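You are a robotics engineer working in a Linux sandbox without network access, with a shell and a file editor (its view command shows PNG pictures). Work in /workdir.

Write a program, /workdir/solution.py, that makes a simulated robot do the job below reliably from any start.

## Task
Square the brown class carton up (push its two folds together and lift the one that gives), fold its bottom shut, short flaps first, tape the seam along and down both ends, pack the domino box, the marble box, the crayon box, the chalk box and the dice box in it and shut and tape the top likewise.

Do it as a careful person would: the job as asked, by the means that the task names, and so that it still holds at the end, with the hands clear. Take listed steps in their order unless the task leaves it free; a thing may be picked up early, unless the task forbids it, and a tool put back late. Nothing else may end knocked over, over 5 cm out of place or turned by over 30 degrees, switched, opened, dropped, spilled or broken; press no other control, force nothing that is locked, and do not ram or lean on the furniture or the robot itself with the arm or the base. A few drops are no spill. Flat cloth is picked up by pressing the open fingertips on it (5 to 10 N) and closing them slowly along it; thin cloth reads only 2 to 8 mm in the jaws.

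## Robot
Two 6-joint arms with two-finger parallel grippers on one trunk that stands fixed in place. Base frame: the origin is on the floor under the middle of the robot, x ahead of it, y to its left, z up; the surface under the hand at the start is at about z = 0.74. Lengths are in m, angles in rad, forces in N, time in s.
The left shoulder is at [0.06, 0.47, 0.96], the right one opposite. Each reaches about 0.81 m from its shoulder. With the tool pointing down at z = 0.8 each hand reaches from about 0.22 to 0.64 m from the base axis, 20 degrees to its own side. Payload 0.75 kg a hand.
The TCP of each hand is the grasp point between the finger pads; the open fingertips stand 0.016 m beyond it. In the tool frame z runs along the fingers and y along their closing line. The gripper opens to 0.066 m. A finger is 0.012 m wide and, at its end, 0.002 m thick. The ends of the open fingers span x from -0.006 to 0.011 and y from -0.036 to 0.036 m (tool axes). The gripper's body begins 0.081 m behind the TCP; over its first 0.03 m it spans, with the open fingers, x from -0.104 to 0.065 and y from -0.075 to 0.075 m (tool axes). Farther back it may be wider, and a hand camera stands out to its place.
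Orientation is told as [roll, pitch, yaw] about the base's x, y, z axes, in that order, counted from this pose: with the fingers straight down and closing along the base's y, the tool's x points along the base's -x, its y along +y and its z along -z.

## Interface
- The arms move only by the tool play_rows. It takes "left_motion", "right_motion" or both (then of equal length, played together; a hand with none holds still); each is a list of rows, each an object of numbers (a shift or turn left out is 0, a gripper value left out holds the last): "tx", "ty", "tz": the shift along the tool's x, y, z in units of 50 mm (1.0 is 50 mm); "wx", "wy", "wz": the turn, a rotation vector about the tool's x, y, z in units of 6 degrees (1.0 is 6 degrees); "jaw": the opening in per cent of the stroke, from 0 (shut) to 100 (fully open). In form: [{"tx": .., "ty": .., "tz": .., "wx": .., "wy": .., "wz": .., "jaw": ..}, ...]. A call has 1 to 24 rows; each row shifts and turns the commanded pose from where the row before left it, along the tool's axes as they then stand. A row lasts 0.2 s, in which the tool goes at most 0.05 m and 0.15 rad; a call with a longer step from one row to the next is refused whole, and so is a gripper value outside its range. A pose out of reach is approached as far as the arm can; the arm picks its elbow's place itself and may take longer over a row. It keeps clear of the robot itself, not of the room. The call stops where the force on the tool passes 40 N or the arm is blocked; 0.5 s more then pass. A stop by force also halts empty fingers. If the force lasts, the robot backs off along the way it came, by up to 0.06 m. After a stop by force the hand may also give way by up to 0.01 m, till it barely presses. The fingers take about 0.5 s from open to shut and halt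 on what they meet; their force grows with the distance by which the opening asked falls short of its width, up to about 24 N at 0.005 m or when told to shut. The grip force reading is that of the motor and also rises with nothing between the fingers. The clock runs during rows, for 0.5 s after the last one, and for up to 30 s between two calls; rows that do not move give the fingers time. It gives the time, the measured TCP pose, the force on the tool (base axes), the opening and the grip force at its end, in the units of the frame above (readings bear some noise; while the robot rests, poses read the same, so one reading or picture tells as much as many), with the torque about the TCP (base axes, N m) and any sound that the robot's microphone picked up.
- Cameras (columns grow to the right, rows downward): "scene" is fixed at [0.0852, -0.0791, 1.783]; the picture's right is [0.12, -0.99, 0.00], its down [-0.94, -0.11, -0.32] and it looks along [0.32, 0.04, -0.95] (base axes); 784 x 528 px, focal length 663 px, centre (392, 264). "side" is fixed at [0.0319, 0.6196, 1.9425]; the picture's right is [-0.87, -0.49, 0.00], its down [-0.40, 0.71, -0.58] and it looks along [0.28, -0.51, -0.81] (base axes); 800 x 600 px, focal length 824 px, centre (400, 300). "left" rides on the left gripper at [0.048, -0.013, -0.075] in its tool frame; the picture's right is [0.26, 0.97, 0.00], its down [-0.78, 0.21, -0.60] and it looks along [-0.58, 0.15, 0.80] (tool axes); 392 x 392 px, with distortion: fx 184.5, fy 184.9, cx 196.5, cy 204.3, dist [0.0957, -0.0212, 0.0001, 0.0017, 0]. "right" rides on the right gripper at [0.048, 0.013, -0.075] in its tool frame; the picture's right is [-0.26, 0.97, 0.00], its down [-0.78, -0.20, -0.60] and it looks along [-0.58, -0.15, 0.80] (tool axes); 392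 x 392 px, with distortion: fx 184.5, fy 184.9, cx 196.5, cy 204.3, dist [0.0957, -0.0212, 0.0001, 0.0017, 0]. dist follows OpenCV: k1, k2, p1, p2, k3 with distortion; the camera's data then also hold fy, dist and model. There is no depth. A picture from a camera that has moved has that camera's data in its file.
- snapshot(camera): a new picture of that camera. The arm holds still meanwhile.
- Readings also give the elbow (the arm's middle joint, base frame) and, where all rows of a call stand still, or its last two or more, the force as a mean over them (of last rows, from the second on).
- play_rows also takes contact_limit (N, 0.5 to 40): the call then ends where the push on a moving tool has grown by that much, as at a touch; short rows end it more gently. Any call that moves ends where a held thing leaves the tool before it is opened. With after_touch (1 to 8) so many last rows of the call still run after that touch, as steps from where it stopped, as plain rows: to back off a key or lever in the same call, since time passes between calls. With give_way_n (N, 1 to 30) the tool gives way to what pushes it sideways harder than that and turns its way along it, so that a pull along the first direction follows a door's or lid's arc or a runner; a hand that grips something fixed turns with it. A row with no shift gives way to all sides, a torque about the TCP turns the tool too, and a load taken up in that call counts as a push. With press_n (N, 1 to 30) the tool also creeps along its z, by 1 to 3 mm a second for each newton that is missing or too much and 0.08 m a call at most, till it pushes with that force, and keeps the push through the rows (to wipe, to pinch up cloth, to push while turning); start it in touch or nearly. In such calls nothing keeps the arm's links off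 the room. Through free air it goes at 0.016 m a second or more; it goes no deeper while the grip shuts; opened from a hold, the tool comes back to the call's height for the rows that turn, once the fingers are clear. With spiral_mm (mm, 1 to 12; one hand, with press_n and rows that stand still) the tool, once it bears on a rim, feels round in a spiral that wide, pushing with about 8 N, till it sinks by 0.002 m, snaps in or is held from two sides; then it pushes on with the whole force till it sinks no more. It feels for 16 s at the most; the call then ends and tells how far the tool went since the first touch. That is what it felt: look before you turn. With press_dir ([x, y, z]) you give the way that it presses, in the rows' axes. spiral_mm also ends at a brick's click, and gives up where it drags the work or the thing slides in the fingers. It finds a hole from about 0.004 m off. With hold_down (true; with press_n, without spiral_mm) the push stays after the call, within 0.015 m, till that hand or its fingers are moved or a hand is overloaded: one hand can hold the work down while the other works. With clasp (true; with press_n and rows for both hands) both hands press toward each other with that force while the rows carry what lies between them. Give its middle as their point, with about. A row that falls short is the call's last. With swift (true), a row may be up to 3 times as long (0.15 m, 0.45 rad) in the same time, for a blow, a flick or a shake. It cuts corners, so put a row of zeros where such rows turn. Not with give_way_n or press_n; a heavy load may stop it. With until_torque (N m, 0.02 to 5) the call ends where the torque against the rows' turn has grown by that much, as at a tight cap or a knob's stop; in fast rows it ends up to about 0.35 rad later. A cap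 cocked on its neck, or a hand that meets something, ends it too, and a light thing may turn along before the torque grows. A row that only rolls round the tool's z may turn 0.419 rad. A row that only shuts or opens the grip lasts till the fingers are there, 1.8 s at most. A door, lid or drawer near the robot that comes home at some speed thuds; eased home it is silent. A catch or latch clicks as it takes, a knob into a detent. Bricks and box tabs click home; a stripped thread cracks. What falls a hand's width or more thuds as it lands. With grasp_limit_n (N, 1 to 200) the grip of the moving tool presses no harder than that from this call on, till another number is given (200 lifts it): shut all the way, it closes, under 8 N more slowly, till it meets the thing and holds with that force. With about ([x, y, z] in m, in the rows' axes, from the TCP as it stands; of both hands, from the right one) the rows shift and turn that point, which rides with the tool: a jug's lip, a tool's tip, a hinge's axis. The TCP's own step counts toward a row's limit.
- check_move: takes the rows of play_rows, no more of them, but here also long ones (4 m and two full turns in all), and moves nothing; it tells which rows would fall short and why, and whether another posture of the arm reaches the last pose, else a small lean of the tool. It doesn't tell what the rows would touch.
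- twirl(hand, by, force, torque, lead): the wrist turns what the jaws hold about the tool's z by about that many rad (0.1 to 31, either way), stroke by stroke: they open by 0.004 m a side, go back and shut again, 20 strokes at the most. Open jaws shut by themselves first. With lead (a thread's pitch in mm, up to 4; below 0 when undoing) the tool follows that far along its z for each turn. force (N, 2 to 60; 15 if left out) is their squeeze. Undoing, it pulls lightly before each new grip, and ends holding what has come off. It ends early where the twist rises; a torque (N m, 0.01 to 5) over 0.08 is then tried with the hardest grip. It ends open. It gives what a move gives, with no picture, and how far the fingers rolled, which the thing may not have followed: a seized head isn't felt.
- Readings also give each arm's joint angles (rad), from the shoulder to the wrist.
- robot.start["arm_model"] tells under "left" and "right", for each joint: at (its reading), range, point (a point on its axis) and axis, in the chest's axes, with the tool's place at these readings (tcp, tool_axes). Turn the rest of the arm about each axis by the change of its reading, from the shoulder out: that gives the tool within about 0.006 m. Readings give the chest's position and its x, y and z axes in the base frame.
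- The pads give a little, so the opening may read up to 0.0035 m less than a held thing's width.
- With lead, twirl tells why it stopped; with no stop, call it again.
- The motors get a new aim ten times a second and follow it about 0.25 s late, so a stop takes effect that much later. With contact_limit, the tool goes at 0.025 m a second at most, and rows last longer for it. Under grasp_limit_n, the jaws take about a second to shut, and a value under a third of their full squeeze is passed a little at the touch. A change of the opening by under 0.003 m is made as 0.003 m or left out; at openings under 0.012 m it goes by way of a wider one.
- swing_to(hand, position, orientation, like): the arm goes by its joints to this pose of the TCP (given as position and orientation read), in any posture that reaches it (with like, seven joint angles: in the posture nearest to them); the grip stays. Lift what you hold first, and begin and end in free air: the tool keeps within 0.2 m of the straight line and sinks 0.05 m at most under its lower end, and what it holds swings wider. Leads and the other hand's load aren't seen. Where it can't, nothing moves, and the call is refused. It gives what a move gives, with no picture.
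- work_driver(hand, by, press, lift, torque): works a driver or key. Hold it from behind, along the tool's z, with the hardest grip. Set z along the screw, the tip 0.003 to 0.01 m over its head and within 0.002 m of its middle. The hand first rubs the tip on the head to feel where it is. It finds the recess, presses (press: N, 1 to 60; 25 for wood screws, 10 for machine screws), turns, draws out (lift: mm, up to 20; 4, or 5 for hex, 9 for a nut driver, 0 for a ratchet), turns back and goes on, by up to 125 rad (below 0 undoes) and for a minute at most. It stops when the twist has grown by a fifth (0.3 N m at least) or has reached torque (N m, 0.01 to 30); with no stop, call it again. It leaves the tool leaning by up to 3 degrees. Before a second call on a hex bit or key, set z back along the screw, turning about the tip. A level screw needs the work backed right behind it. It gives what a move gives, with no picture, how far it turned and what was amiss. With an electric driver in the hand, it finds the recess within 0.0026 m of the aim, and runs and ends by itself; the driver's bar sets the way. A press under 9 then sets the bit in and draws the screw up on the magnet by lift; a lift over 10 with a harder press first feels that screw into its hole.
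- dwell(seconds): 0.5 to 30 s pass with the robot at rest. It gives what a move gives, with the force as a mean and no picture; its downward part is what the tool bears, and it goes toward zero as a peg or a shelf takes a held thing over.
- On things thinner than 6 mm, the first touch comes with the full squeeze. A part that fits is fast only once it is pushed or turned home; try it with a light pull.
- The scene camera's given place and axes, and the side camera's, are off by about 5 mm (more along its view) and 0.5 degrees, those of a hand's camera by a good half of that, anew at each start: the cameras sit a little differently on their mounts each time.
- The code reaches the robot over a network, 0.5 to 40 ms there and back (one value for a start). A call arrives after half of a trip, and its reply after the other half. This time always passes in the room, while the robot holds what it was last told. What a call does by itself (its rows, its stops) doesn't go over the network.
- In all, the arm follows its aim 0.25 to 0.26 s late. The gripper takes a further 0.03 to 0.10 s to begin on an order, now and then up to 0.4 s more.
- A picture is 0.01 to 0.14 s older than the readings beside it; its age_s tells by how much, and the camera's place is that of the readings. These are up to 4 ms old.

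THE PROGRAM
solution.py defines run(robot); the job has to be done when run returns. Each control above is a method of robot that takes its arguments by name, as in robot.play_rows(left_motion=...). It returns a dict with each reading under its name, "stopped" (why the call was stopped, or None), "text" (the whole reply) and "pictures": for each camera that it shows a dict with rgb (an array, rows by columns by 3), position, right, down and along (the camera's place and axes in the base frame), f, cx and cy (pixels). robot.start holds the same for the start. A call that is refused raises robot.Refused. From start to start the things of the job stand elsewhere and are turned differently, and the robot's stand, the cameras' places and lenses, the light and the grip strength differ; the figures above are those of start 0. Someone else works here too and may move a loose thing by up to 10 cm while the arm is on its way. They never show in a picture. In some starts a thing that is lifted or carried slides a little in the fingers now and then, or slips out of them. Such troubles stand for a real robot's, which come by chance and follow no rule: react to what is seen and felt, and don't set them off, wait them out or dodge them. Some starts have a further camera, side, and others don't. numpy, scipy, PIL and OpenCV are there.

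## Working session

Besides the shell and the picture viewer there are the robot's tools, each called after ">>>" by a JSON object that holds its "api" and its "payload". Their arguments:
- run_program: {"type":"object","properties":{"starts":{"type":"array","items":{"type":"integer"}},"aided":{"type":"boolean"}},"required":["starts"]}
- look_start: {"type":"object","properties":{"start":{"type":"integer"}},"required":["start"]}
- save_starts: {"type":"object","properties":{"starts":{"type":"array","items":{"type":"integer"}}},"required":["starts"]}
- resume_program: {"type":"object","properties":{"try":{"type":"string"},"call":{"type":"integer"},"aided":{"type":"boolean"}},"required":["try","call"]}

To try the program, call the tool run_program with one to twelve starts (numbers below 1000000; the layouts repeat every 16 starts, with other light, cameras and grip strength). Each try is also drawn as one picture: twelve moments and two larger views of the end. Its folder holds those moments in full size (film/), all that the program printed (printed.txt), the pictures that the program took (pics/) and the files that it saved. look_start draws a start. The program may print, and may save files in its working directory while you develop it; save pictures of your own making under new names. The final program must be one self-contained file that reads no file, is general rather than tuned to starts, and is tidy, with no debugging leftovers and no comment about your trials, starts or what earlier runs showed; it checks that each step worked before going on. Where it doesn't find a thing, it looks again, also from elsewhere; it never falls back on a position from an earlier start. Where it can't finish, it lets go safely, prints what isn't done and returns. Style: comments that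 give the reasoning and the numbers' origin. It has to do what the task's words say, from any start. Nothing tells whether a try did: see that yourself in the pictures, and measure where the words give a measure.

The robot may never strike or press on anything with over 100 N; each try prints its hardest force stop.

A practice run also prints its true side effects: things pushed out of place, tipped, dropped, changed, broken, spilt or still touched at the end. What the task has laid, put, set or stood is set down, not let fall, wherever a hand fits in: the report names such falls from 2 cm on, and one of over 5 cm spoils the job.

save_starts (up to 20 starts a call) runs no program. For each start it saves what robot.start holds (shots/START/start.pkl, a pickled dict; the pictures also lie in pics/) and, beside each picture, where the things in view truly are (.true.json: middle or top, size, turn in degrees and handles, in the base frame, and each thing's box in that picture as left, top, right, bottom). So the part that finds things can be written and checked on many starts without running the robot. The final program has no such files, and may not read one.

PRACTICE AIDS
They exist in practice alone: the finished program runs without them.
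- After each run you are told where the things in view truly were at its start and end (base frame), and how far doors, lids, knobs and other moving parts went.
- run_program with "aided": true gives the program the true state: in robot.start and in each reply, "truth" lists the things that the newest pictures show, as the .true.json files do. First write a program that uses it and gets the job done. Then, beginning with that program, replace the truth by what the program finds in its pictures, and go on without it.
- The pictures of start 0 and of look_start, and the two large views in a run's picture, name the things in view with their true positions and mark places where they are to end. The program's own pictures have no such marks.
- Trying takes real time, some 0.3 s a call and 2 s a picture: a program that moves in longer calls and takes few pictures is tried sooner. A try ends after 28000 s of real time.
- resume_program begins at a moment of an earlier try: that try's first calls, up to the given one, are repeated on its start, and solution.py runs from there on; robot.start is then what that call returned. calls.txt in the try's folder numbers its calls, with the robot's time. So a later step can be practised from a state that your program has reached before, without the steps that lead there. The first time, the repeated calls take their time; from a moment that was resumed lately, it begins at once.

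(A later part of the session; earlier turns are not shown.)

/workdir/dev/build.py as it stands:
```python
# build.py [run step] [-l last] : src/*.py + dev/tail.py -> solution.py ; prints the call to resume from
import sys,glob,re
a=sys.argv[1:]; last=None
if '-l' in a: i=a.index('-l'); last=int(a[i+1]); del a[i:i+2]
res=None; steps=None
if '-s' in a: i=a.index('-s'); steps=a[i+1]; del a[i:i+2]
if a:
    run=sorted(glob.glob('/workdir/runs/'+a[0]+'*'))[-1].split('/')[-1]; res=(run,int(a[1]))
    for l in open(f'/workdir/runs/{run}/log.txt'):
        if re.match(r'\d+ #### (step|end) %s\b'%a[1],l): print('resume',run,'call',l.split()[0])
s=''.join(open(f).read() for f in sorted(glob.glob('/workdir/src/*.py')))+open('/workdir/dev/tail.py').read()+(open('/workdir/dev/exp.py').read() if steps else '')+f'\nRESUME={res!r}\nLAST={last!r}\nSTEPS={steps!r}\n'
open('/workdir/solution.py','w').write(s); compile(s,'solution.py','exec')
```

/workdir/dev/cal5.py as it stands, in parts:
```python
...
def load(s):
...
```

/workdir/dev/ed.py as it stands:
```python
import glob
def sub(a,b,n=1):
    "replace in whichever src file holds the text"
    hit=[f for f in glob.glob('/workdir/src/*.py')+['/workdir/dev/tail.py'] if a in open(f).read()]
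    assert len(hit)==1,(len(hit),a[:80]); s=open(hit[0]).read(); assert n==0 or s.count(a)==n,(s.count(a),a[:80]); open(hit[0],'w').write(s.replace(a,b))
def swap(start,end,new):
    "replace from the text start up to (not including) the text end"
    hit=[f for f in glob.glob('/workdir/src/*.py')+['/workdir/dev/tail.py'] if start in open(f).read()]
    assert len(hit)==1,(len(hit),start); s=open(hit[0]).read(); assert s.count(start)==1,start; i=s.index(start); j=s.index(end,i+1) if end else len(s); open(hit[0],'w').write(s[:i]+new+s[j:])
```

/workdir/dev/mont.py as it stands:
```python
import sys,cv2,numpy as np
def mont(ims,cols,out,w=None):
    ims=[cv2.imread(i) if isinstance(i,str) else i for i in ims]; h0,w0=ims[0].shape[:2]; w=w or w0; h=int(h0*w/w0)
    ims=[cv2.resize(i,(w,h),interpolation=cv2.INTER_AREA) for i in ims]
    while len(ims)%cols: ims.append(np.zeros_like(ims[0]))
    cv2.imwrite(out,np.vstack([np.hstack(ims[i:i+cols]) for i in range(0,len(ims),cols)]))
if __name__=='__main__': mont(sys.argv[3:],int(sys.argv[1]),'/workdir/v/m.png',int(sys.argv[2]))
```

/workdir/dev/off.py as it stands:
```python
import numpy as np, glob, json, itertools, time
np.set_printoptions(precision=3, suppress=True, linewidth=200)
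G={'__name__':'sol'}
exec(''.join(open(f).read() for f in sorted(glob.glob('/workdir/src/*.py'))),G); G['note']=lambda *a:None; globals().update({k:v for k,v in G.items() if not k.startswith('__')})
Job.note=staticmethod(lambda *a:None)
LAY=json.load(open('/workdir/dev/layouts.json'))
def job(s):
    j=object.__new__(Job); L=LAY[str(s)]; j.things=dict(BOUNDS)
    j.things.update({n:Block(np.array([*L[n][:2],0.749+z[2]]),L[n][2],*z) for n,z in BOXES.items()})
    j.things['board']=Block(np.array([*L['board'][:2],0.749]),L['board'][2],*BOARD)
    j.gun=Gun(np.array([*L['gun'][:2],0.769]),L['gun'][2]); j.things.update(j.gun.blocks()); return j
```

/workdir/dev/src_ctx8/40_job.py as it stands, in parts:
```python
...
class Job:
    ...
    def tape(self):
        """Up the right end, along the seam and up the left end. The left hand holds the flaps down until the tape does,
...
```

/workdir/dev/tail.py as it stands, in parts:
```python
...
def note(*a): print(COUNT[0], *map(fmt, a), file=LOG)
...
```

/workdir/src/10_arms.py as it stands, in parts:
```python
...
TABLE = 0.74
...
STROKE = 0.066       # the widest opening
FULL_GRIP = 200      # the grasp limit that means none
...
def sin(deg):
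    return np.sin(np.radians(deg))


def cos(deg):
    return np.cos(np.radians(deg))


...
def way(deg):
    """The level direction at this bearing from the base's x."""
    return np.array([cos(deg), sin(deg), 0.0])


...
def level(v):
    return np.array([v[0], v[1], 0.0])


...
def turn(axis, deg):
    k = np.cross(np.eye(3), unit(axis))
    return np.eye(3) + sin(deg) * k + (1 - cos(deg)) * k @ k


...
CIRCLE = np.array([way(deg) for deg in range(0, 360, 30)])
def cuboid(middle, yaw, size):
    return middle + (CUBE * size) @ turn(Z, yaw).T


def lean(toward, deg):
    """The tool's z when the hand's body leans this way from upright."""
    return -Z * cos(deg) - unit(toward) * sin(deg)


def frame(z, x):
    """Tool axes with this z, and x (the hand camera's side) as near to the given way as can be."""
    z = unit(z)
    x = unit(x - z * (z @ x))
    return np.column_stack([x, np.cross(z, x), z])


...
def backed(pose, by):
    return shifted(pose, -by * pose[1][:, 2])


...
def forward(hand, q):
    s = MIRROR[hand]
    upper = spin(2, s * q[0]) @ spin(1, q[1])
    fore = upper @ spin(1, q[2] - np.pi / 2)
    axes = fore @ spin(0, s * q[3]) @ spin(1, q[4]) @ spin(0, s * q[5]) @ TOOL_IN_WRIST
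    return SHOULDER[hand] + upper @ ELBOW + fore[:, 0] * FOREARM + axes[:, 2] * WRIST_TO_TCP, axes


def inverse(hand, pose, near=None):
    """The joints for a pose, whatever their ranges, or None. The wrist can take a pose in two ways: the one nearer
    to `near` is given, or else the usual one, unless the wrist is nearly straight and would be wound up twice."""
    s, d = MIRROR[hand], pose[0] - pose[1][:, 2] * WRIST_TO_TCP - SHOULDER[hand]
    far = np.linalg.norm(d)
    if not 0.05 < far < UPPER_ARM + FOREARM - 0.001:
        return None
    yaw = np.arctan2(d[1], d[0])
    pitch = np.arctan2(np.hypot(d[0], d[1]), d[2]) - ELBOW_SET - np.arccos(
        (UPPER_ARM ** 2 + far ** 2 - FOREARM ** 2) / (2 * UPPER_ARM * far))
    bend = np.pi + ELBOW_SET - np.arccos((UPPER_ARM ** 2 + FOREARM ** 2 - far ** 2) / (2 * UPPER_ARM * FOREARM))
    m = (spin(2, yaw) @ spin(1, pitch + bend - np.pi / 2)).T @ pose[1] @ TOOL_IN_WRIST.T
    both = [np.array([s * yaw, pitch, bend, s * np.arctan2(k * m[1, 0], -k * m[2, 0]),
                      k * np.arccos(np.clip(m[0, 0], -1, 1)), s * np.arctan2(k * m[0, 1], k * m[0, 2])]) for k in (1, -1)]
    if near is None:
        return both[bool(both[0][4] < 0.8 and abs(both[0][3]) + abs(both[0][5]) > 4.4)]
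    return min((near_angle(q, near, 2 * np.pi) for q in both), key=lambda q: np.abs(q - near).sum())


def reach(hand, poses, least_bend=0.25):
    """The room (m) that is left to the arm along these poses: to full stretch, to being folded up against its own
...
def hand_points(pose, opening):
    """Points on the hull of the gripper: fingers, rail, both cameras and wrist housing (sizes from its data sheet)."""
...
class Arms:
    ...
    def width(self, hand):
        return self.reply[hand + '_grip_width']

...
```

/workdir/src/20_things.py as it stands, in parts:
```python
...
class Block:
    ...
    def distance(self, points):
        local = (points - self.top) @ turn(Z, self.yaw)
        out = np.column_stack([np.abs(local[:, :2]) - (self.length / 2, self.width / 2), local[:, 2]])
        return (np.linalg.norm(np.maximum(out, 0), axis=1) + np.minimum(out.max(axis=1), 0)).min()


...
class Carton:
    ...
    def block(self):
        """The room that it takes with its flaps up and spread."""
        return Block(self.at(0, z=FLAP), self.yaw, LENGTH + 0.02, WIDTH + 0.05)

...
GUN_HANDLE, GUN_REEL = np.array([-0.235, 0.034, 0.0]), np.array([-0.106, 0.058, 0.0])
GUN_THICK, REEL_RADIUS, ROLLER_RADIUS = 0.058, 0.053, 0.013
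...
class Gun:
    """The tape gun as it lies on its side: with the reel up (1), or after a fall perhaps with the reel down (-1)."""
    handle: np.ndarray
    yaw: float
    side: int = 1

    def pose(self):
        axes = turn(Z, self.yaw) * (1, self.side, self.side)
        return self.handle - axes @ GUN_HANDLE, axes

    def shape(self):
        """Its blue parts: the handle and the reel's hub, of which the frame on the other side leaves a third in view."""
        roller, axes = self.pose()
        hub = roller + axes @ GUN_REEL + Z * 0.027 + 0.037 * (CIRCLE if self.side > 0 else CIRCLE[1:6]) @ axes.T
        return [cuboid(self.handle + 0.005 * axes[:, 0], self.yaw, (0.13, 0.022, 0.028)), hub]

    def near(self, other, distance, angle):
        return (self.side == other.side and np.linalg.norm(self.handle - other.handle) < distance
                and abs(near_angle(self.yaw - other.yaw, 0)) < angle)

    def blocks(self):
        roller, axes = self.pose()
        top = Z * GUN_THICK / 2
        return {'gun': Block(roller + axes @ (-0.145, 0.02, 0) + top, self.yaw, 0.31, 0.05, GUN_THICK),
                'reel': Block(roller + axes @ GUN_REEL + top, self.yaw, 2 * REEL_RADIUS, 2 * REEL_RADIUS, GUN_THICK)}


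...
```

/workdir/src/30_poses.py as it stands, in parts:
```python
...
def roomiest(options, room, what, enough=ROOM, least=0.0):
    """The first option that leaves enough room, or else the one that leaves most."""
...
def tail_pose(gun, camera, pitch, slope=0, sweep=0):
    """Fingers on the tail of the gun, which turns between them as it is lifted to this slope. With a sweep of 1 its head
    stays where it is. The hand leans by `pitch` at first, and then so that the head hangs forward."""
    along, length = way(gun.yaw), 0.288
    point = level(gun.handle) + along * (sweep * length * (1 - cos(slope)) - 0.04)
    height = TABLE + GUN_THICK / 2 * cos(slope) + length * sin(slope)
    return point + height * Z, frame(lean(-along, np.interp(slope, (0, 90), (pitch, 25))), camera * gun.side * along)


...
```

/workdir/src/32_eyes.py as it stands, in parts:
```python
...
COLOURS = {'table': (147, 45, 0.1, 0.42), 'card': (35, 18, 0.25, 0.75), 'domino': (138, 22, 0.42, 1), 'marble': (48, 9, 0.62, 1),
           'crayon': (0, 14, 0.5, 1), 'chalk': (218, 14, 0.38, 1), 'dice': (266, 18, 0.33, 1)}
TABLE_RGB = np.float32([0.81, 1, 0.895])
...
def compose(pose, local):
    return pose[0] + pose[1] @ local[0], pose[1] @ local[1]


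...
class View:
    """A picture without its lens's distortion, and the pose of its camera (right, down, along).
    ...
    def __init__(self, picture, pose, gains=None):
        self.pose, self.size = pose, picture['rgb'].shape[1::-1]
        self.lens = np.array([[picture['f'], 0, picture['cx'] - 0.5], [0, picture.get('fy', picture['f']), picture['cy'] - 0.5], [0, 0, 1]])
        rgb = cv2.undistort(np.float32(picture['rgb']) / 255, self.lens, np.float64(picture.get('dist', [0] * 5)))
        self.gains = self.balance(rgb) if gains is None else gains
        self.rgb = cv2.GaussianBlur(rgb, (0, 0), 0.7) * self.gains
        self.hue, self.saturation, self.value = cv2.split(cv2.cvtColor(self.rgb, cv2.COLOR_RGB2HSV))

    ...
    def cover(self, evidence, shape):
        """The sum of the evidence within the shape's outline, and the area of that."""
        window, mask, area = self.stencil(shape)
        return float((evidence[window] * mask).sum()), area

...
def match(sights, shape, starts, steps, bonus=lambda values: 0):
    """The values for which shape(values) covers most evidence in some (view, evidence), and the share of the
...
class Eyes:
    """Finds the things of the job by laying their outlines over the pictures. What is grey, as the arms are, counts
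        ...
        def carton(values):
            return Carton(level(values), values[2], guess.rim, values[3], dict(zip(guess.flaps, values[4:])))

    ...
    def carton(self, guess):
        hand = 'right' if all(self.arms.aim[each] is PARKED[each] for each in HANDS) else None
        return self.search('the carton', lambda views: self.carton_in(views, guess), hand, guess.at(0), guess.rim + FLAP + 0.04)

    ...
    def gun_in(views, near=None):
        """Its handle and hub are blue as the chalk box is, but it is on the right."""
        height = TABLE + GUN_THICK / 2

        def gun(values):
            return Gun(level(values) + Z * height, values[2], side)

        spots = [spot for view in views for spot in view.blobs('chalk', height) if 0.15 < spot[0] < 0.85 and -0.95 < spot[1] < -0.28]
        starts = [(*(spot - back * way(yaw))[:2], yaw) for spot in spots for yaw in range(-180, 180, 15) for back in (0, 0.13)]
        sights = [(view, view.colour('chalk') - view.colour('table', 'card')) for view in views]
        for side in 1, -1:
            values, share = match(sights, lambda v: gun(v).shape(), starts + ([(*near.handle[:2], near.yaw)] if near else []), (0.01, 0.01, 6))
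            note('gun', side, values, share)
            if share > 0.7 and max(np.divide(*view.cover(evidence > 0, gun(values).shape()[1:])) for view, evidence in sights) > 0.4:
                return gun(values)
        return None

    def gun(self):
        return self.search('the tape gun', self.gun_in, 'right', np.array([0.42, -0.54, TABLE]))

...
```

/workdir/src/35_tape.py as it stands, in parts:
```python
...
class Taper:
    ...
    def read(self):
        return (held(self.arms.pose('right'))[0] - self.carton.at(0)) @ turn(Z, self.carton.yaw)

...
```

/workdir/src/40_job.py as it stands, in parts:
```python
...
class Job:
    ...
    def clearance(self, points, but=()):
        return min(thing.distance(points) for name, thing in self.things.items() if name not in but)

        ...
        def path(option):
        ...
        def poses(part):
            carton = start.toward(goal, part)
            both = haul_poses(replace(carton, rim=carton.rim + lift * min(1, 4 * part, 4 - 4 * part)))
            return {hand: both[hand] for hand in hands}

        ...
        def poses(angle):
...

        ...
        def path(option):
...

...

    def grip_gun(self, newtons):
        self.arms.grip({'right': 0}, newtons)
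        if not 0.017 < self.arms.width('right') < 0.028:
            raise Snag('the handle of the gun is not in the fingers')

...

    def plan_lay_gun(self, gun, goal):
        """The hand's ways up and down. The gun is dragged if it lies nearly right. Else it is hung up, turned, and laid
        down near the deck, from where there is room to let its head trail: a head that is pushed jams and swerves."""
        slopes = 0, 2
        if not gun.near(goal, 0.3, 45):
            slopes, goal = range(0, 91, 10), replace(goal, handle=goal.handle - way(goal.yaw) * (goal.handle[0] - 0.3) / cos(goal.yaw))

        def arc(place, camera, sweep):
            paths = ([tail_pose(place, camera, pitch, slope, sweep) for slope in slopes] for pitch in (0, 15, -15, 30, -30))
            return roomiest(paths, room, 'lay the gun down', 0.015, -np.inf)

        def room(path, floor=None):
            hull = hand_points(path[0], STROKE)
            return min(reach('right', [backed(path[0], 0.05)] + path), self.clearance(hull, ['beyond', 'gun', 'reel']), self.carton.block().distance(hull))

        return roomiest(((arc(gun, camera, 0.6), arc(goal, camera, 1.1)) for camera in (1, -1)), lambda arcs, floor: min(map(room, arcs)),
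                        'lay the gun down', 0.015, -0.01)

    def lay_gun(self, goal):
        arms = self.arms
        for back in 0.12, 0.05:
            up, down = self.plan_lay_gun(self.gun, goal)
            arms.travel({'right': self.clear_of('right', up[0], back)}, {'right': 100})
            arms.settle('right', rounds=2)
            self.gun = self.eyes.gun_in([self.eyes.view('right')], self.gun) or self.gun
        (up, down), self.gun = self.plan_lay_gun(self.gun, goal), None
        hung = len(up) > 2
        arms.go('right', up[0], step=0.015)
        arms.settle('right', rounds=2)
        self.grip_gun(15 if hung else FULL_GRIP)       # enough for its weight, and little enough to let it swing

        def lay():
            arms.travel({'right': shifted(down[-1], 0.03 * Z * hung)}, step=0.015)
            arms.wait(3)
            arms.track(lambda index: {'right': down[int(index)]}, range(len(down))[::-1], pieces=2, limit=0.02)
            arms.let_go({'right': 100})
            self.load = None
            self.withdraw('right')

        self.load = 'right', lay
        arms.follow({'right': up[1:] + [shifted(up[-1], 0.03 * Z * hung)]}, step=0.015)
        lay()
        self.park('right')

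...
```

```bash
cd /workdir; sed -n '/^552 gun -1/,$p' runs/107_start15/log.txt | sed 's/bias \[[^]]*\]//; s/ q \[.*//; s/np.float64//g' | cut -c1-170
```

```text
552 gun -1 [  0.281  -0.541 -39.   ] 0.777
552 SNAG gun the tape gun is not to be seen search:1025 < gun:1126 < find_gun:1864 < bring_gun:1931 < ready_gun:1939
553 == snag t=934 C(0.369,-0.145 y-44.0 c90 Lnan Rnan Nnan Fnan)
554     ~ l t=935.4 at [0.232 0.554 1.108] miss [-12  -4  12] rot [5 2 1]  F [ 1  2 -1] w 0.0659
554     ~ r t=935.4 at [ 0.219 -0.619  1.113] miss [ 1 -1  7] rot [0 0 0]  F [-2  1 -2] w 0.0659
555 fit C(0.378,-0.145 y-42.8 c90 L90 R90 N90 F90) 0.993 0.038
555 gun 1 [ 0.272 -0.692 70.5  ] 0.160
555 gun -1 [  0.289  -0.549 145.5  ] 0.297
556     ~ r t=937.6 at [ 0.322 -0.541  0.967] miss [-2  2  2] rot [ 0  1 -1]  F [0 0 2] w 0.0659
558     ~ r t=940.2 at [ 0.424 -0.378  0.922] miss [1 2 7] rot [ 0 -1 -1]  F [-4 -1  0] w 0.0659
560     ~ r t=945.2 at [ 0.306 -0.432  0.931] miss [-1  0  4] rot [0 0 0]  F [3 1 1] w 0.0659
563     ~ r t=952.1 at [ 0.22  -0.619  1.114] miss [ 0 -1  6] rot [0 0 0]  F [-2  0 -1] w 0.0659
563 gun 1 [  0.287  -0.546 142.875] 0.353
563 gun -1 [  0.281  -0.541 -39.   ] 0.768
563 SNAG gun the tape gun is not to be seen search:1025 < gun:1126 < find_gun:1864 < bring_gun:1931 < ready_gun:1939
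564 == snag t=952 C(0.369,-0.145 y-44.0 c90 Lnan Rnan Nnan Fnan)
565     ~ l t=953.5 at [0.232 0.554 1.108] miss [-12  -4  12] rot [5 2 1]  F [0 1 0] w 0.0659
565     ~ r t=953.5 at [ 0.221 -0.619  1.114] miss [-1 -1  6] rot [ 0  0 -1]  F [-2  1 -2] w 0.0659
566 fit C(0.378,-0.144 y-43.2 c90 L90 R90 N90 F90) 0.995 0.035
566 gun 1 [ 0.292 -0.695 79.5  ] 0.161
566 gun -1 [  0.289  -0.549 145.5  ] 0.298
567     ~ r t=955.8 at [ 0.323 -0.541  0.968] miss [-2  2  2] rot [ 1  0 -1]  F [1 0 0] w 0.0659
569     ~ r t=958.4 at [ 0.424 -0.377  0.922] miss [1 2 6] rot [ 0 -1  0]  F [-3 -1 -1] w 0.0659
571     ~ r t=963.5 at [ 0.307 -0.433  0.931] miss [-1  0  4] rot [ 1  0 -1]  F [2 1 0] w 0.0659
574     ~ r t=970.4 at [ 0.22  -0.62   1.113] miss [0 0 7] rot [0 0 0]  F [-1  1 -1] w 0.0659
574 gun 1 [  0.288  -0.547 144.   ] 0.352
574 gun -1 [  0.28   -0.541 -39.   ] 0.767
574 SNAG gun the tape gun is not to be seen search:1025 < gun:1126 < find_gun:1864 < bring_gun:1931 < ready_gun:1939
575 == snag t=970 C(0.369,-0.145 y-44.0 c90 Lnan Rnan Nnan Fnan)
576     ~ l t=971.8 at [0.231 0.554 1.109] miss [-11  -4  11] rot [5 2 1]  F [0 0 0] w 0.0659
576     ~ r t=971.8 at [ 0.22  -0.62   1.113] miss [0 0 7] rot [0 0 0]  F [ 0  1 -2] w 0.0659
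577 fit C(0.378,-0.143 y-43.8 c90 L90 R90 N90 F90) 0.995 0.035
577 gun 1 [ 0.324 -0.689 94.5  ] 0.165
577 gun -1 [  0.29   -0.549 145.5  ] 0.296
578     ~ r t=974.1 at [ 0.321 -0.541  0.971] miss [-1  2 -1] rot [1 0 0]  F [ 0 -1  2] w 0.0659
580     ~ r t=976.6 at [ 0.424 -0.376  0.922] miss [1 1 6] rot [ 0 -1  0]  F [-3 -2  0] w 0.0659
582     ~ r t=981.6 at [ 0.308 -0.433  0.931] miss [-2  0  4] rot [1 0 0]  F [2 0 1] w 0.0659
585     ~ r t=988.5 at [ 0.219 -0.62   1.114] miss [1 0 6] rot [0 0 0]  F [-1  1 -1] w 0.0659
585 gun 1 [  0.288  -0.547 144.   ] 0.348
585 gun -1 [  0.281  -0.542 145.5  ] 0.570
585 SNAG gun the tape gun is not to be seen search:1025 < gun:1126 < find_gun:1864 < bring_gun:1931 < ready_gun:1939
586 == snag t=988 C(0.368,-0.145 y-44.0 c90 Lnan Rnan Nnan Fnan)
587     ~ l t=989.9 at [0.231 0.554 1.109] miss [-11  -4  11] rot [5 2 1]  F [1 1 0] w 0.0659
587     ~ r t=989.9 at [ 0.219 -0.62   1.114] miss [1 0 6] rot [0 0 0]  F [-1  1 -1] w 0.0659
588 fit C(0.378,-0.143 y-43.8 c90 L90 R90 N90 F90) 0.995 0.035
588 gun 1 [ 0.294 -0.695 80.25 ] 0.164
588 gun -1 [  0.289  -0.549 145.5  ] 0.296
589     ~ r t=992.1 at [ 0.323 -0.54   0.969] miss [-3  1  0] rot [ 0  0 -1]  F [ 1 -1  1] w 0.0659
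591     ~ r t=994.6 at [ 0.424 -0.374  0.923] miss [ 1 -1  6] rot [ 0  0 -1]  F [-3 -2  0] w 0.0659
593     ~ r t=999.6 at [ 0.307 -0.433  0.932] miss [-1  0  3] rot [0 0 0]  F [1 0 0] w 0.0659
596     ~ r t=1006.5 at [ 0.221 -0.619  1.113] miss [-1 -1  7] rot [0 0 0]  F [-1  0 -2] w 0.0659
596 gun 1 [  0.287  -0.545 143.625] 0.361
596 gun -1 [  0.281  -0.54  -38.25 ] 0.777
596 SNAG gun the tape gun is not to be seen search:1025 < gun:1126 < find_gun:1864 < bring_gun:1931 < ready_gun:1939
597 == snag t=1006 C(0.368,-0.145 y-44.0 c90 Lnan Rnan Nnan Fnan)
598     ~ l t=1007.9 at [0.231 0.554 1.109] miss [-11  -4  11] rot [5 2 1]  F [0 0 0] w 0.0659
598     ~ r t=1007.9 at [ 0.221 -0.619  1.114] miss [-1 -1  6] rot [0 0 0]  F [-1  1 -1] w 0.0659
599 fit C(0.378,-0.143 y-43.8 c90 L90 R90 N90 F90) 0.995 0.035
599 gun 1 [ 0.324 -0.69  93.75 ] 0.171
599 gun -1 [  0.287  -0.546 145.5  ] 0.297
600     ~ r t=1010.2 at [ 0.321 -0.539  0.97 ] miss [0 0 0] rot [0 0 0]  F [ 0 -1  3] w 0.0659
602     ~ r t=1012.7 at [ 0.424 -0.376  0.923] miss [1 1 6] rot [ 0 -1  0]  F [-3 -1  0] w 0.0659
604     ~ r t=1017.7 at [ 0.308 -0.431  0.931] miss [-2 -1  4] rot [0 0 0]  F [2 0 1] w 0.0659
607     ~ r t=1024.6 at [ 0.22  -0.619  1.115] miss [ 0 -1  5] rot [0 0 0]  F [-1  0 -3] w 0.0659
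607 gun 1 [  0.287  -0.545 142.875] 0.360
607 gun -1 [  0.281  -0.54  -38.625] 0.769
607 SNAG gun the tape gun is not to be seen search:1025 < gun:1126 < find_gun:1864 < bring_gun:1931 < ready_gun:1939
608 == snag t=1025 C(0.368,-0.145 y-44.0 c90 Lnan Rnan Nnan Fnan)
609     ~ l t=1026.0 at [0.231 0.554 1.109] miss [-11  -4  11] rot [5 2 1]  F [ 0 -1  0] w 0.0659
609     ~ r t=1026.0 at [ 0.22  -0.619  1.115] miss [ 0 -1  5] rot [0 0 0]  F [-2  1 -2] w 0.0659
609 #### step 1 exp2(j) t=1026
610 gun 1 [ 0.324 -0.689 94.5  ] 0.166
610 gun -1 [  0.29   -0.549 145.5  ] 0.298
611     ~ r t=1027.9 at [ 0.321 -0.539  0.969] miss [-1  0  1] rot [0 0 0]  F [ 1 -1  2] w 0.0659
613     ~ r t=1030.5 at [ 0.426 -0.375  0.924] miss [-1  0  4] rot [0 0 0]  F [-4 -1  1] w 0.0659
615     ~ r t=1035.4 at [ 0.309 -0.432  0.932] miss [-3  0  3] rot [0 0 0]  F [2 0 0] w 0.0659
618     ~ r t=1042.3 at [ 0.221 -0.619  1.115] miss [-1 -1  5] rot [0 0 0]  F [ 0  1 -2] w 0.0659
618 gun 1 [  0.288  -0.546 143.25 ] 0.352
618 gun -1 [  0.281  -0.541 147.   ] 0.558
618 SNAG gun the tape gun is not to be seen search:1025 < gun:1126 < find_gun:1864 < bring_gun:1931 < return_gun:1942
619 == snag t=1042 C(0.368,-0.145 y-44.0 c90 Lnan Rnan Nnan Fnan)
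620     ~ l t=1043.7 at [0.231 0.554 1.109] miss [-11  -4  11] rot [5 2 1]  F [ 0 -1 -1] w 0.0659
620     ~ r t=1043.7 at [ 0.221 -0.619  1.115] miss [-1 -1  5] rot [0 0 0]  F [-1  1 -1] w 0.0659
621 fit C(0.378,-0.143 y-43.8 c90 L90 R90 N90 F90) 0.995 0.035
621 gun 1 [ 0.271 -0.692 70.5  ] 0.157
621 gun -1 [  0.289  -0.549 145.5  ] 0.298
622     ~ r t=1046.0 at [ 0.323 -0.54   0.97 ] miss [-2  1  0] rot [0 1 0]  F [1 0 2] w 0.0659
624     ~ r t=1048.5 at [ 0.424 -0.375  0.922] miss [1 0 6] rot [0 0 0]  F [-3 -1  0] w 0.0659
626     ~ r t=1053.5 at [ 0.309 -0.432  0.933] miss [-3  0  2] rot [ 1  0 -1]  F [2 0 0] w 0.0659
629     ~ r t=1060.4 at [ 0.221 -0.618  1.115] miss [-1 -2  5] rot [0 0 0]  F [-1  1 -3] w 0.0659
629 gun 1 [  0.288  -0.546 144.   ] 0.356
629 gun -1 [  0.282  -0.543 146.625] 0.568
629 SNAG gun the tape gun is not to be seen search:1025 < gun:1126 < find_gun:1864 < bring_gun:1931 < return_gun:1942
630 == snag t=1060 C(0.368,-0.145 y-44.0 c90 Lnan Rnan Nnan Fnan)
631     ~ l t=1061.8 at [0.231 0.554 1.109] miss [-11  -4  11] rot [5 2 1]  F [0 0 0] w 0.0659
631     ~ r t=1061.8 at [ 0.221 -0.619  1.115] miss [-1 -1  5] rot [0 0 0]  F [0 1 0] w 0.0659
632 fit C(0.378,-0.143 y-43.8 c90 L90 R90 N90 F90) 0.995 0.035
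632 gun 1 [ 0.324 -0.689 94.5  ] 0.165
632 gun -1 [  0.287  -0.546 145.5  ] 0.297
633     ~ r t=1064.0 at [ 0.324 -0.54   0.971] miss [-3  1 -1] rot [0 1 0]  F [0 0 2] w 0.0659
635     ~ r t=1066.5 at [ 0.423 -0.377  0.924] miss [2 1 5] rot [0 0 0]  F [-3 -2  0] w 0.0659
637     ~ r t=1071.5 at [ 0.308 -0.432  0.932] miss [-3 -1  3] rot [0 0 0]  F [2 1 1] w 0.0659
640     ~ r t=1078.5 at [ 0.221 -0.619  1.114] miss [-1 -1  6] rot [0 0 0]  F [-2  1 -2] w 0.0659
640 gun 1 [  0.288  -0.546 142.5  ] 0.365
640 gun -1 [  0.28  -0.54 -39.  ] 0.773
640 SNAG gun the tape gun is not to be seen search:1025 < gun:1126 < find_gun:1864 < bring_gun:1931 < return_gun:1942
641 == snag t=1078 C(0.368,-0.145 y-44.0 c90 Lnan Rnan Nnan Fnan)
642     ~ l t=1079.9 at [0.231 0.554 1.109] miss [-11  -4  11] rot [5 2 1]  F [-1  1  0] w 0.0659
642     ~ r t=1079.9 at [ 0.221 -0.619  1.115] miss [-1 -1  5] rot [0 0 0]  F [-1  2 -2] w 0.0659
643 fit C(0.378,-0.143 y-43.8 c90 L90 R90 N90 F90) 0.995 0.035
643 gun 1 [ 0.271 -0.692 70.5  ] 0.157
643 gun -1 [  0.289  -0.549 145.5  ] 0.299
644     ~ r t=1082.1 at [ 0.323 -0.539  0.97 ] miss [-3  0  0] rot [1 1 0]  F [0 0 1] w 0.0659
646     ~ r t=1084.6 at [ 0.425 -0.376  0.923] miss [0 0 5] rot [0 0 0]  F [-3 -2  0] w 0.0659
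648     ~ r t=1089.6 at [ 0.309 -0.432  0.934] miss [-3  0  1] rot [1 0 0]  F [1 0 0] w 0.0659
651     ~ r t=1096.6 at [ 0.22  -0.618  1.115] miss [ 0 -2  5] rot [0 0 0]  F [ 0  2 -1] w 0.0659
651 gun 1 [  0.287  -0.546 143.625] 0.352
651 gun -1 [  0.281  -0.541 -38.25 ] 0.779
651 SNAG gun the tape gun is not to be seen search:1025 < gun:1126 < find_gun:1864 < bring_gun:1931 < return_gun:1942
652 == snag t=1097 C(0.368,-0.145 y-44.0 c90 Lnan Rnan Nnan Fnan)
653     ~ l t=1098.0 at [0.231 0.554 1.109] miss [-11  -4  11] rot [5 2 1]  F [-1  0  0] w 0.0659
653     ~ r t=1098.0 at [ 0.221 -0.618  1.116] miss [-1 -2  4] rot [0 0 0]  F [ 0  1 -1] w 0.0659
654 fit C(0.378,-0.143 y-43.8 c90 L90 R90 N90 F90) 0.995 0.035
654 gun 1 [ 0.292 -0.695 79.5  ] 0.160
654 gun -1 [  0.288  -0.547 145.5  ] 0.302
655     ~ r t=1100.2 at [ 0.323 -0.54   0.971] miss [-3  1 -1] rot [ 1  1 -1]  F [ 0 -1  0] w 0.0659
657     ~ r t=1102.8 at [ 0.426 -0.376  0.923] miss [-1  0  5] rot [0 0 0]  F [-3 -1  1] w 0.0659
659     ~ r t=1107.8 at [ 0.308 -0.432  0.933] miss [-2 -1  2] rot [0 0 0]  F [2 1 0] w 0.0659
662     ~ r t=1114.7 at [ 0.222 -0.618  1.115] miss [-2 -2  5] rot [0 0 0]  F [ 0  1 -2] w 0.0659
662 gun 1 [  0.287  -0.546 144.   ] 0.353
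662 gun -1 [  0.28   -0.541 -39.   ] 0.773
662 SNAG gun the tape gun is not to be seen search:1025 < gun:1126 < find_gun:1864 < bring_gun:1931 < return_gun:1942
663 == snag t=1115 C(0.368,-0.145 y-44.0 c90 Lnan Rnan Nnan Fnan)
664     ~ l t=1116.0 at [0.231 0.554 1.109] miss [-11  -4  11] rot [5 2 1]  F [0 1 0] w 0.0659
664     ~ r t=1116.0 at [ 0.222 -0.618  1.115] miss [-2 -2  5] rot [0 0 0]  F [-1  0 -2] w 0.0659
665 fit C(0.378,-0.143 y-43.8 c90 L90 R90 N90 F90) 0.995 0.035
665 gun 1 [ 0.292 -0.695 79.5  ] 0.161
665 gun -1 [  0.281  -0.539 -41.625] 0.323
666     ~ r t=1118.2 at [ 0.319 -0.54   0.971] miss [ 2  1 -1] rot [ 1  0 -1]  F [0 0 0] w 0.0659
668     ~ r t=1120.8 at [ 0.424 -0.375  0.923] miss [1 0 5] rot [0 0 0]  F [-3 -1  0] w 0.0659
670     ~ r t=1125.8 at [ 0.309 -0.431  0.933] miss [-3 -1  2] rot [1 0 0]  F [2 0 1] w 0.0659
673     ~ r t=1132.8 at [ 0.221 -0.618  1.116] miss [-1 -2  4] rot [0 0 0]  F [ 0  1 -2] w 0.0659
673 gun 1 [  0.287  -0.545 143.25 ] 0.357
673 gun -1 [  0.284  -0.543 145.5  ] 0.578
673 SNAG gun the tape gun is not to be seen search:1025 < gun:1126 < find_gun:1864 < bring_gun:1931 < return_gun:1942
674 == snag t=1133 C(0.368,-0.145 y-44.0 c90 Lnan Rnan Nnan Fnan)
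675     ~ l t=1134.2 at [0.231 0.554 1.109] miss [-11  -4  11] rot [5 2 1]  F [1 0 0] w 0.0659
675     ~ r t=1134.2 at [ 0.22  -0.618  1.116] miss [ 0 -2  4] rot [0 0 0]  F [ 0  1 -1] w 0.0659
675 #### end 2
```

```bash
cd /workdir; python3 dev/mont.py 4 392 runs/107_start15/shots/0546_right.jpg runs/107_start15/shots/0548_right.jpg runs/107_start15/shots/0550_right.jpg runs/107_start15/shots/0544_scene.jpg;  python3 - <<'E'
import pickle
for f in '0546','0548','0550':
    d=pickle.load(open('runs/107_start15/shots/%s.pkl'%f,'rb'))
    print([{k:v for k,v in t.items() if k in('centre','yaw','tilt','handles','size')} for t in d['truth'] if 'gun' in t['name']])
    d=pickle.load(open('runs/106_start15/shots/%s.pkl'%f,'rb'))
    print('   ',[{k:v for k,v in t.items() if k in('centre','yaw','tilt','handles','size')} for t in d['truth'] if 'gun' in t['name']])
E
```

```text
[{'centre': [0.335, -0.597, 0.786], 'size': [0.307, 0.125, 0.058], 'yaw': -37.0, 'tilt': 90, 'handles': [[0.262, -0.542, 0.758]]}]
    [{'centre': [0.344, -0.528, 0.767], 'size': [0.307, 0.125, 0.058], 'yaw': -1.0, 'tilt': 176, 'handles': [[0.251, -0.509, 0.761]]}]
[{'centre': [0.335, -0.597, 0.786], 'size': [0.307, 0.125, 0.058], 'yaw': -37.0, 'tilt': 90, 'handles': [[0.262, -0.542, 0.758]]}]
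    [{'centre': [0.344, -0.528, 0.767], 'size': [0.307, 0.125, 0.058], 'yaw': -1.0, 'tilt': 176, 'handles': [[0.251, -0.509, 0.761]]}]
[{'centre': [0.335, -0.597, 0.786], 'size': [0.307, 0.125, 0.058], 'yaw': -37.0, 'tilt': 90, 'handles': [[0.262, -0.542, 0.758]]}]
    [{'centre': [0.344, -0.528, 0.767], 'size': [0.307, 0.125, 0.058], 'yaw': -1.0, 'tilt': 176, 'handles': [[0.251, -0.509, 0.761]]}]
```

View /workdir/v/m.png

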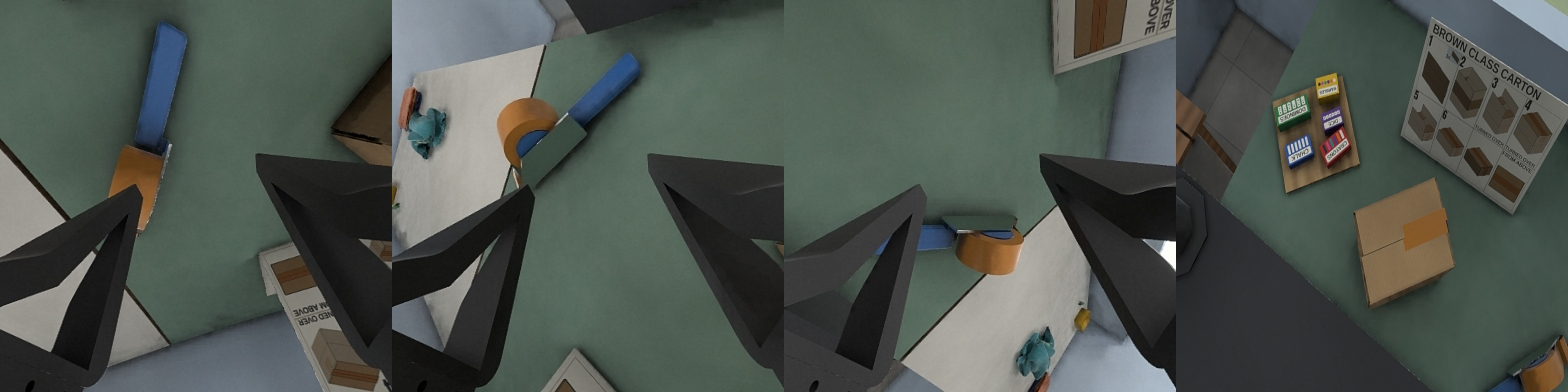

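```bash
cd /workdir; cat > /tmp/e3.py <<'E'
import sys; sys.path.insert(0,'/workdir/dev')
from ed import *
swap('''    """The tape gun as it lies on its side: with''',"    def near(self, other",'''    """The tape gun as it lies: on its side with the reel up (1), or after a fall with the reel down (-1) or on edge (0)."""
    handle: np.ndarray
    yaw: float
    side: int = 1

    def pose(self):
        """Unless it lies on its frame, it rests on the reel and on the tail of the handle."""
        axes = turn(Z, self.yaw) @ turn(Y, -5 * (self.side < 1)) @ turn(X, 90 * (1 - self.side))
        return self.handle - 0.009 * Z * (self.side < 1) - axes @ GUN_HANDLE, axes

    def shape(self):
        """The handle, and what shows of the reel: its hub, the third of that which the frame leaves free, or the tape."""
        reel = {1: 0.037 * CIRCLE + 0.027 * Z, -1: 0.037 * CIRCLE[1:6] - 0.027 * Z,
                0: np.vstack([REEL_RADIUS * CIRCLE + z * Z for z in (-0.024, 0.024)])}[self.side]
        roller, axes = self.pose()
        return [roller + part @ axes.T for part in (cuboid(GUN_HANDLE + 0.005 * X, 0, (0.13, 0.022, 0.028)), GUN_REEL + reel)]

''')
swap("        for side in 1, -1:\n            values, share = match(","        return None\n\n    def gun(self)",'''        starts += [(*near.handle[:2], near.yaw)] if near else []
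        for side, colour in (1, 'chalk'), (-1, 'chalk'), (0, 'tape'):
            reels = [(view, view.colour(colour) - view.colour('table')) for view in views]
            values, share = match(sights, lambda v: gun(v).shape()[:1], starts, (0.01, 0.01, 6),
                                  lambda v: sum(view.cover(evidence, gun(v).shape()[1:])[0] for view, evidence in reels))
            note('gun', side, values, share, share and max(np.divide(*view.cover(evidence > 0, gun(values).shape()[1:])) for view, evidence in reels))
            if share > 0.6 and max(np.divide(*view.cover(evidence > 0, gun(values).shape()[1:])) for view, evidence in reels) > 0.45:
                return gun(values)
''')
sub("'dice': (266, 18, 0.33, 1)}","'dice': (266, 18, 0.33, 1), 'tape': (30, 14, 0.5, 1)}")
sub("""    height = TABLE + GUN_THICK / 2 * cos(slope) + length * sin(slope)
    return point + height * Z, frame(lean(-along, np.interp(slope, (0, 90), (pitch, 25))), camera * gun.side * along)
""","""    height = TABLE + 0.026 * cos(slope) + length * sin(slope)
    return point + height * Z, frame(lean(-along, np.interp(slope, (0, 90), (pitch, 25))), camera * (gun.side or 1) * along)


def tipping(gun, camera, pitch, roll):
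    \"\"\"Poses in which the hand has tipped the gun from its edge by this much, and by less and less.\"\"\"
    (point, axes), along = tail_pose(gun, camera, pitch), way(gun.yaw)
    foot = level(point) + TABLE * Z + 0.025 * np.sign(roll) * np.cross(along, Z)
    return [(foot + turn(along, part) @ (point - foot), turn(along, part) @ axes) for part in np.linspace(roll, 0, 5)]
""")
swap("    def plan_lay_gun(self, gun, goal):","    def lay_gun(",'''    def plan_lay_gun(self, gun, goal):
        """The hand's ways up from the gun and up from where it leaves it. A gun on edge is tipped over, best to the left,
        where its frame is. One that lies nearly right is dragged. Any other is hung up, turned, and laid down near
        the deck, from where there is room to let its head trail: a head that is pushed jams and swerves."""
        slopes, pitches = (0, 2), (0, 15, -15, 30, -30)
        if not gun.near(goal, 0.3, 45):
            slopes, goal = range(0, 91, 10), replace(goal, handle=goal.handle - way(goal.yaw) * (goal.handle[0] - 0.3) / cos(goal.yaw))

        def arc(place, camera, sweep):
            paths = ([tail_pose(place, camera, pitch, slope, sweep) for slope in slopes] for pitch in pitches)
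            return roomiest(paths, room, 'lay the gun down', 0.015, -np.inf)

        def room(path, floor=None):
            hull = hand_points(path[0], STROKE)
            return min(reach('right', [backed(path[0], 0.05)] + path), self.clearance(hull, ['beyond', 'gun', 'reel']), self.carton.block().distance(hull))

        ways = ((arc(gun, camera, 0.6), arc(goal, camera, 1.1)) for camera in (1, -1))
        if not gun.side:
            tips = (tipping(gun, camera, pitch, roll) for roll in (-50, 50) for pitch in pitches for camera in (1, -1))
            ways = ((poses[-1:], poses) for poses in tips)
        return roomiest(ways, lambda both, floor: min(map(room, both)), 'lay the gun down', 0.015, -0.01)

''')
sub("if not 0.017 < self.arms.width('right') < 0.028:","if not 0.017 < self.arms.width('right') < (0.028 if side else 0.033):")
sub("    def grip_gun(self, newtons):","    def grip_gun(self, newtons, side=1):")
sub("""        (up, down), self.gun = self.plan_lay_gun(self.gun, goal), None
        hung = len(up) > 2
""","""        (up, down), side, self.gun = self.plan_lay_gun(self.gun, goal), self.gun.side, None
        hung = len(up) > 2
""")
sub("self.grip_gun(15 if hung else FULL_GRIP) ","self.grip_gun(15 if hung else FULL_GRIP, side) ")
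E
python3 /tmp/e3.py; cat > dev/views.py <<'E'
exec(open('/workdir/dev/off.py').read())
import pickle, os
class U(pickle.Unpickler):
    def persistent_load(s, p): o = object.__new__(G[p[0]]); vars(o).update(p[1]); return o
def state(run, step=None):
    fs=sorted(glob.glob(f'/workdir/runs/{run}/state/*.pkl'),key=lambda f:int(os.path.basename(f)[:-4]))
    return U(open(fs[-1] if step is None else f'/workdir/runs/{run}/state/{step}.pkl','rb')).load()
def view(run, call, st=None):
    e=(st or state(run))['eyes']; f=glob.glob(f'/workdir/runs/{run}/shots/{call:04d}_*.jpg')[0]; cam=f.split('_')[-1][:-4]
    d=pickle.load(open(f'/workdir/runs/{run}/shots/{call:04d}.pkl','rb')); p=dict(d['picture'],rgb=cv2.imread(f)[...,::-1])
    pose=e['fixed'] if cam=='scene' else compose(forward(cam,d['joints'][cam]),e['mounts'][cam])
    v=View(p,pose,e['gains'][cam]); v.truth=d['truth']; return v
E
cat > /tmp/t3.py <<'E'
exec(open('/workdir/dev/views.py').read())
G['note']=lambda *a:print('    ',*[np.round(x,3) for x in a[1:] if x is not None])
for run,calls in ('107_start15',[544]),('107_start15',[544,546,548,550]),('106_start15',[544]),('106_start15',[544,546,548,550]),('106_start15',[555]),('106_start15',[558]),('106_start15',[574]),('106_start15',[580]),('105_start11',[516]),('105_start11',[515]),('105_start14',[287]),('105_start14',[288]):
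    vs=[view(run,c) for c in calls]; t=time.time(); print(run,calls); g=Eyes.gun_in(vs); print('  ->',g and (g.handle,g.yaw,g.side),'%.1fs'%(time.time()-t))
E
python3 /tmp/t3.py
```

```text
107_start15 [544]
     1 [ 0.272 -0.692 70.5  ] 0.0 0.0
     -1 [  0.289  -0.551 145.5  ] 0.361 0.0
     0 [  0.276  -0.54  -42.375] 0.341 0.663
  -> None 0.3s
107_start15 [544, 546, 548, 550]
     1 [  0.289  -0.547 142.875] 0.944 0.0
     -1 [  0.277  -0.541 -36.   ] 0.976 0.0
     0 [  0.276  -0.542 -39.   ] 0.977 0.659
  -> (array([ 0.276, -0.542,  0.769]), np.float64(-39.0), 0) 1.6s
106_start15 [544]
     1 [   0.268   -0.506 -183.   ] 0.37 0.0
     -1 [ 0.263 -0.509 -0.375] 0.374 0.856
     0 [   0.263   -0.511 -183.   ] 0.328 0.0
  -> None 0.3s
106_start15 [544, 546, 548, 550]
     1 [   0.273   -0.507 -180.   ] 0.748 0.0
     -1 [ 0.263 -0.508 -0.75 ] 0.798 0.84
  -> (array([ 0.263, -0.508,  0.769]), np.float64(-0.75), -1) 1.0s
106_start15 [555]
     1 [   0.275   -0.508 -180.75 ] 0.869 0.0
     -1 [ 0.265 -0.509 -0.75 ] 0.912 0.789
  -> (array([ 0.265, -0.509,  0.769]), np.float64(-0.75), -1) 0.2s
106_start15 [558]
     1 [   0.274   -0.508 -181.5  ] 0.844 0.0
     -1 [ 0.264 -0.509 -0.75 ] 0.911 0.8
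  -> (array([ 0.264, -0.509,  0.769]), np.float64(-0.75), -1) 0.2s
106_start15 [574]
     1 [  0.342  -0.519 -46.5  ] 0.871 0.887
  -> (array([ 0.342, -0.519,  0.769]), np.float64(-46.5), 1) 0.1s
106_start15 [580]
     1 [  0.345  -0.52  -47.25 ] 0.902 0.395
     -1 [  0.343  -0.52  -47.625] 0.934 0.0
     0 [  0.347  -0.523 -45.   ] 0.807 0.204
  -> None 0.3s
105_start11 [516]
     1 [   0.478   -0.456 -138.   ] 0.874 0.465
  -> (array([ 0.478, -0.456,  0.769]), np.float64(-138.0), 1) 0.1s
105_start11 [515]
     1 [   0.479   -0.452 -136.875] 0.919 0.859
  -> (array([ 0.479, -0.452,  0.769]), np.float64(-136.875), 1) 0.1s
105_start14 [287]
     1 [  0.305  -0.542 -12.   ] 0.949 0.354
     -1 [  0.306  -0.543 -13.5  ] 0.966 0.0
     0 [  0.306  -0.542 -10.5  ] 0.843 0.099
  -> None 0.3s
105_start14 [288]
     1 [  0.305  -0.544 -12.   ] 0.875 0.888
  -> (array([ 0.305, -0.544,  0.769]), np.float64(-12.0), 1) 0.1s
```

```bash
cd /workdir; sed -i 's/for view, evidence in reels) > 0.45:/for view, evidence in reels) > 0.3:/' src/32_eyes.py; cat > dev/lg.sh <<'E'
#!/bin/bash
# lg.sh RUNDIR from to [regex to keep] : compact log
awk -v a=$2 -v b=$3 '$1>=a && $1<=b' /workdir/runs/$1/log.txt | grep -E "${4:-.}" | sed -E 's/ bias \[[^]]*\]//; s/ q \[.*//; s/np.float64//g; s/ t=[0-9.]+//; s/array//g; s/ +/ /g' | cut -c1-${5:-150}
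E
chmod +x dev/lg.sh; python3 dev/build.py 105_start15 4 -s "exp1(j,'105_start15',533);exp2(j)"
```

```text
resume 105_start15 call 243
```

>>> {"api": "resume_program", "payload": {"try": "105_start15", "call": 533, "aided": true}}

```text
start 15: the program ran to its end; ended at 1025 s after 76 calls; force stops 0; side effects: none; picture: runs/108_start15/film.png
truly, at the start (base frame, m): domino box middle [0.48, 0.326, 0.767], turned 138.0 degrees; brown class carton inside top [0.398, -0.085, 0.828], turned -98.0 degrees; marble box middle [0.592, 0.252, 0.768], turned 131.0 degrees; crayon box middle [0.471, 0.133, 0.763], turned 133.0 degrees; chalk box middle [0.41, 0.255, 0.762], turned 140.0 degrees; dice box middle [0.53, 0.195, 0.765], turned 137.0 degrees; brown class carton left bottom flap middle [0.358, -0.044, 0.749], turned to 0.0 degrees (shut 90.0, open 0.0); brown class carton front bottom flap middle [0.349, -0.078, 0.742], turned to 0.0 degrees (shut 90.0, open 0.0); goods board middle [0.482, 0.24, 0.744], turned 45.0 degrees; brown class carton back bottom flap middle [0.325, -0.246, 0.752], turned to 0.0 degrees (shut 90.0, open 0.0); brown class carton left wall middle [0.447, -0.057, 0.749], turned to 2.0 degrees (shut 90.0, open 0.0); brown class carton right bottom flap middle [0.323, -0.282, 0.745], turned to -0.0 degrees (shut 90.0, open 0.0); brown class carton back wall middle [0.417, -0.26, 0.752], turned to 178.0 degrees (shut 90.0, open 0.0); brown class carton left top flap middle [0.536, -0.07, 0.749], turned to 0.0 degrees (shut 90.0, open 0.0); brown class carton right wall middle [0.412, -0.295, 0.745], turned to 2.0 degrees (shut 90.0, open 0.0); brown class carton front top flap middle [0.535, -0.105,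 0.742], turned to 0.0 degrees (shut 90.0, open 0.0)
truly, at the end (base frame, m): brown class carton middle [0.309, -0.21, 0.876], turned -44.0 degrees; domino box middle [0.48, 0.33, 0.767], turned 139.0 degrees; brown class carton inside top [0.369, -0.147, 0.921], turned -44.0 degrees; marble box middle [0.593, 0.257, 0.768], turned 132.0 degrees; crayon box middle [0.48, 0.156, 0.763], turned 152.0 degrees; chalk box middle [0.411, 0.258, 0.762], turned 141.0 degrees; dice box middle [0.531, 0.199, 0.765], turned 138.0 degrees
truly, parts that move: brown class carton left bottom flap turns from 90 (shut) to 0 (open) degrees: 0 at the start, 0 to 89.9 on the way, 89.9 at the end; brown class carton front bottom flap turns from 90 (shut) to 0 (open) degrees: 0 at the start, 0 to 90.2 on the way, 90.2 at the end; brown class carton back bottom flap turns from 90 (shut) to 0 (open) degrees: 0 at the start, 0 to 90.2 on the way, 90.2 at the end; brown class carton left wall turns from 90 (shut) to 0 (open) degrees: 2 at the start, 2 to 87.8 on the way, 87.8 at the end; brown class carton right bottom flap turns from 90 (shut) to 0 (open) degrees: -0 at the start, -0 to 89.9 on the way, 89.9 at the end; brown class carton back wall turns from 90 (shut) to 0 (open) degrees: 178 at the start, 92.2 to 178 on the way, 92.2 at the end; brown class carton left top flap turns from 90 (shut) to 0 (open) degrees: 0 at the start, -0.7 to 0 on the way, -0.7 at the end; brown class carton right wall turns from 90 (shut) to 0 (open) degrees: 2 at the start, 2 to 87.8 on the way, 87.8 at the end
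```

```bash
cd /workdir; dev/lg.sh 108_start15 544 900 'lay gun|SNAG|w 0.0[0-4]|####|!!' 170 | head -60
```

```text
544 lay gun Gun(handle=([ 0.292, -0.381, 0.769]), yaw=(-104.625), side=1) Gun(handle=([ 0.344, -0.485, 0.769]), yaw=(-10.5), side=1)
555 ~ r at [ 0.304 -0.344 0.766] miss [-2 0 0] rot [0 0 0] F [0 0 1] w 0.0218
557 ~ r at [ 0.248 -0.51 1.047] miss [11 -1 11] rot [ 0 -2 0] F [ 0 0 -5] w 0.0218
559 ~ r at [ 0.571 -0.529 1.084] miss [ 1 2 -26] rot [-1 -1 2] F [-3 2 -6] w 0.0218
561 ~ r at [ 0.377 -0.488 1.009] miss [ -5 -2 -31] rot [0 0 1] F [2 0 0] w 0.0296
563 ~ r at [ 0.262 -0.465 0.778] miss [ -1 -5 -12] rot [0 0 2] F [-2 -1 0] w 0.0234
564 ~ r at [ 0.262 -0.459 0.807] miss [ 0 -6 -28] rot [0 0 2] F [ 0 -1 -5] w 0.0226
568 lay gun Gun(handle=([ 0.3 , -0.495, 0.769]), yaw=(-34.875), side=1) Gun(handle=([ 0.344, -0.485, 0.769]), yaw=(-10.5), side=1)
578 ~ r at [ 0.271 -0.471 0.766] miss [-2 -1 0] rot [0 0 1] F [2 0 4] w 0.0218
579 ~ r at [ 0.271 -0.471 0.772] miss [-1 -1 4] rot [ 0 -1 0] F [ 2 -1 -4] w 0.0218
580 ~ r at [ 0.307 -0.473 0.803] miss [ -2 -5 -27] rot [ 0 -1 3] F [ 1 0 -4] w 0.0218
582 ~ r at [ 0.307 -0.473 0.804] miss [ -2 -5 -28] rot [ 0 -1 3] F [ 1 -1 -5] w 0.0218
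583 ~ r at [ 0.311 -0.476 0.78 ] miss [ -6 -1 -14] rot [0 2 0] F [1 0 0] w 0.0218
584 ~ r at [ 0.309 -0.473 0.806] miss [ 2 -3 -26] rot [ 0 -1 1] F [ 0 0 -4] w 0.0218
588 #### step 1 exp2(j)
588 lay gun Gun(handle=([ 0.341, -0.504, 0.769]), yaw=(-4.875), side=1) Gun(handle=([ 0.414, -0.515, 0.769]), yaw=15, side=1)
599 ~ r at [ 0.302 -0.499 0.766] miss [0 0 0] rot [0 0 0] F [1 0 3] w 0.0218
600 ~ r at [ 0.299 -0.499 0.77 ] miss [3 0 6] rot [ 0 -1 0] F [ 2 -2 -5] w 0.0218
601 ~ r at [ 0.375 -0.52 0.807] miss [ 1 -5 -31] rot [0 0 2] F [-4 0 -1] w 0.0218
603 ~ r at [ 0.376 -0.521 0.808] miss [ 0 -5 -32] rot [0 0 2] F [-1 0 -1] w 0.0218
604 ~ r at [ 0.379 -0.524 0.779] miss [ -4 -2 -13] rot [0 1 1] F [-1 0 0] w 0.0218
605 ~ r at [ 0.376 -0.519 0.803] miss [ 4 -4 -24] rot [ 0 -1 1] F [ 0 0 -5] w 0.0218
609 #### end 2
```

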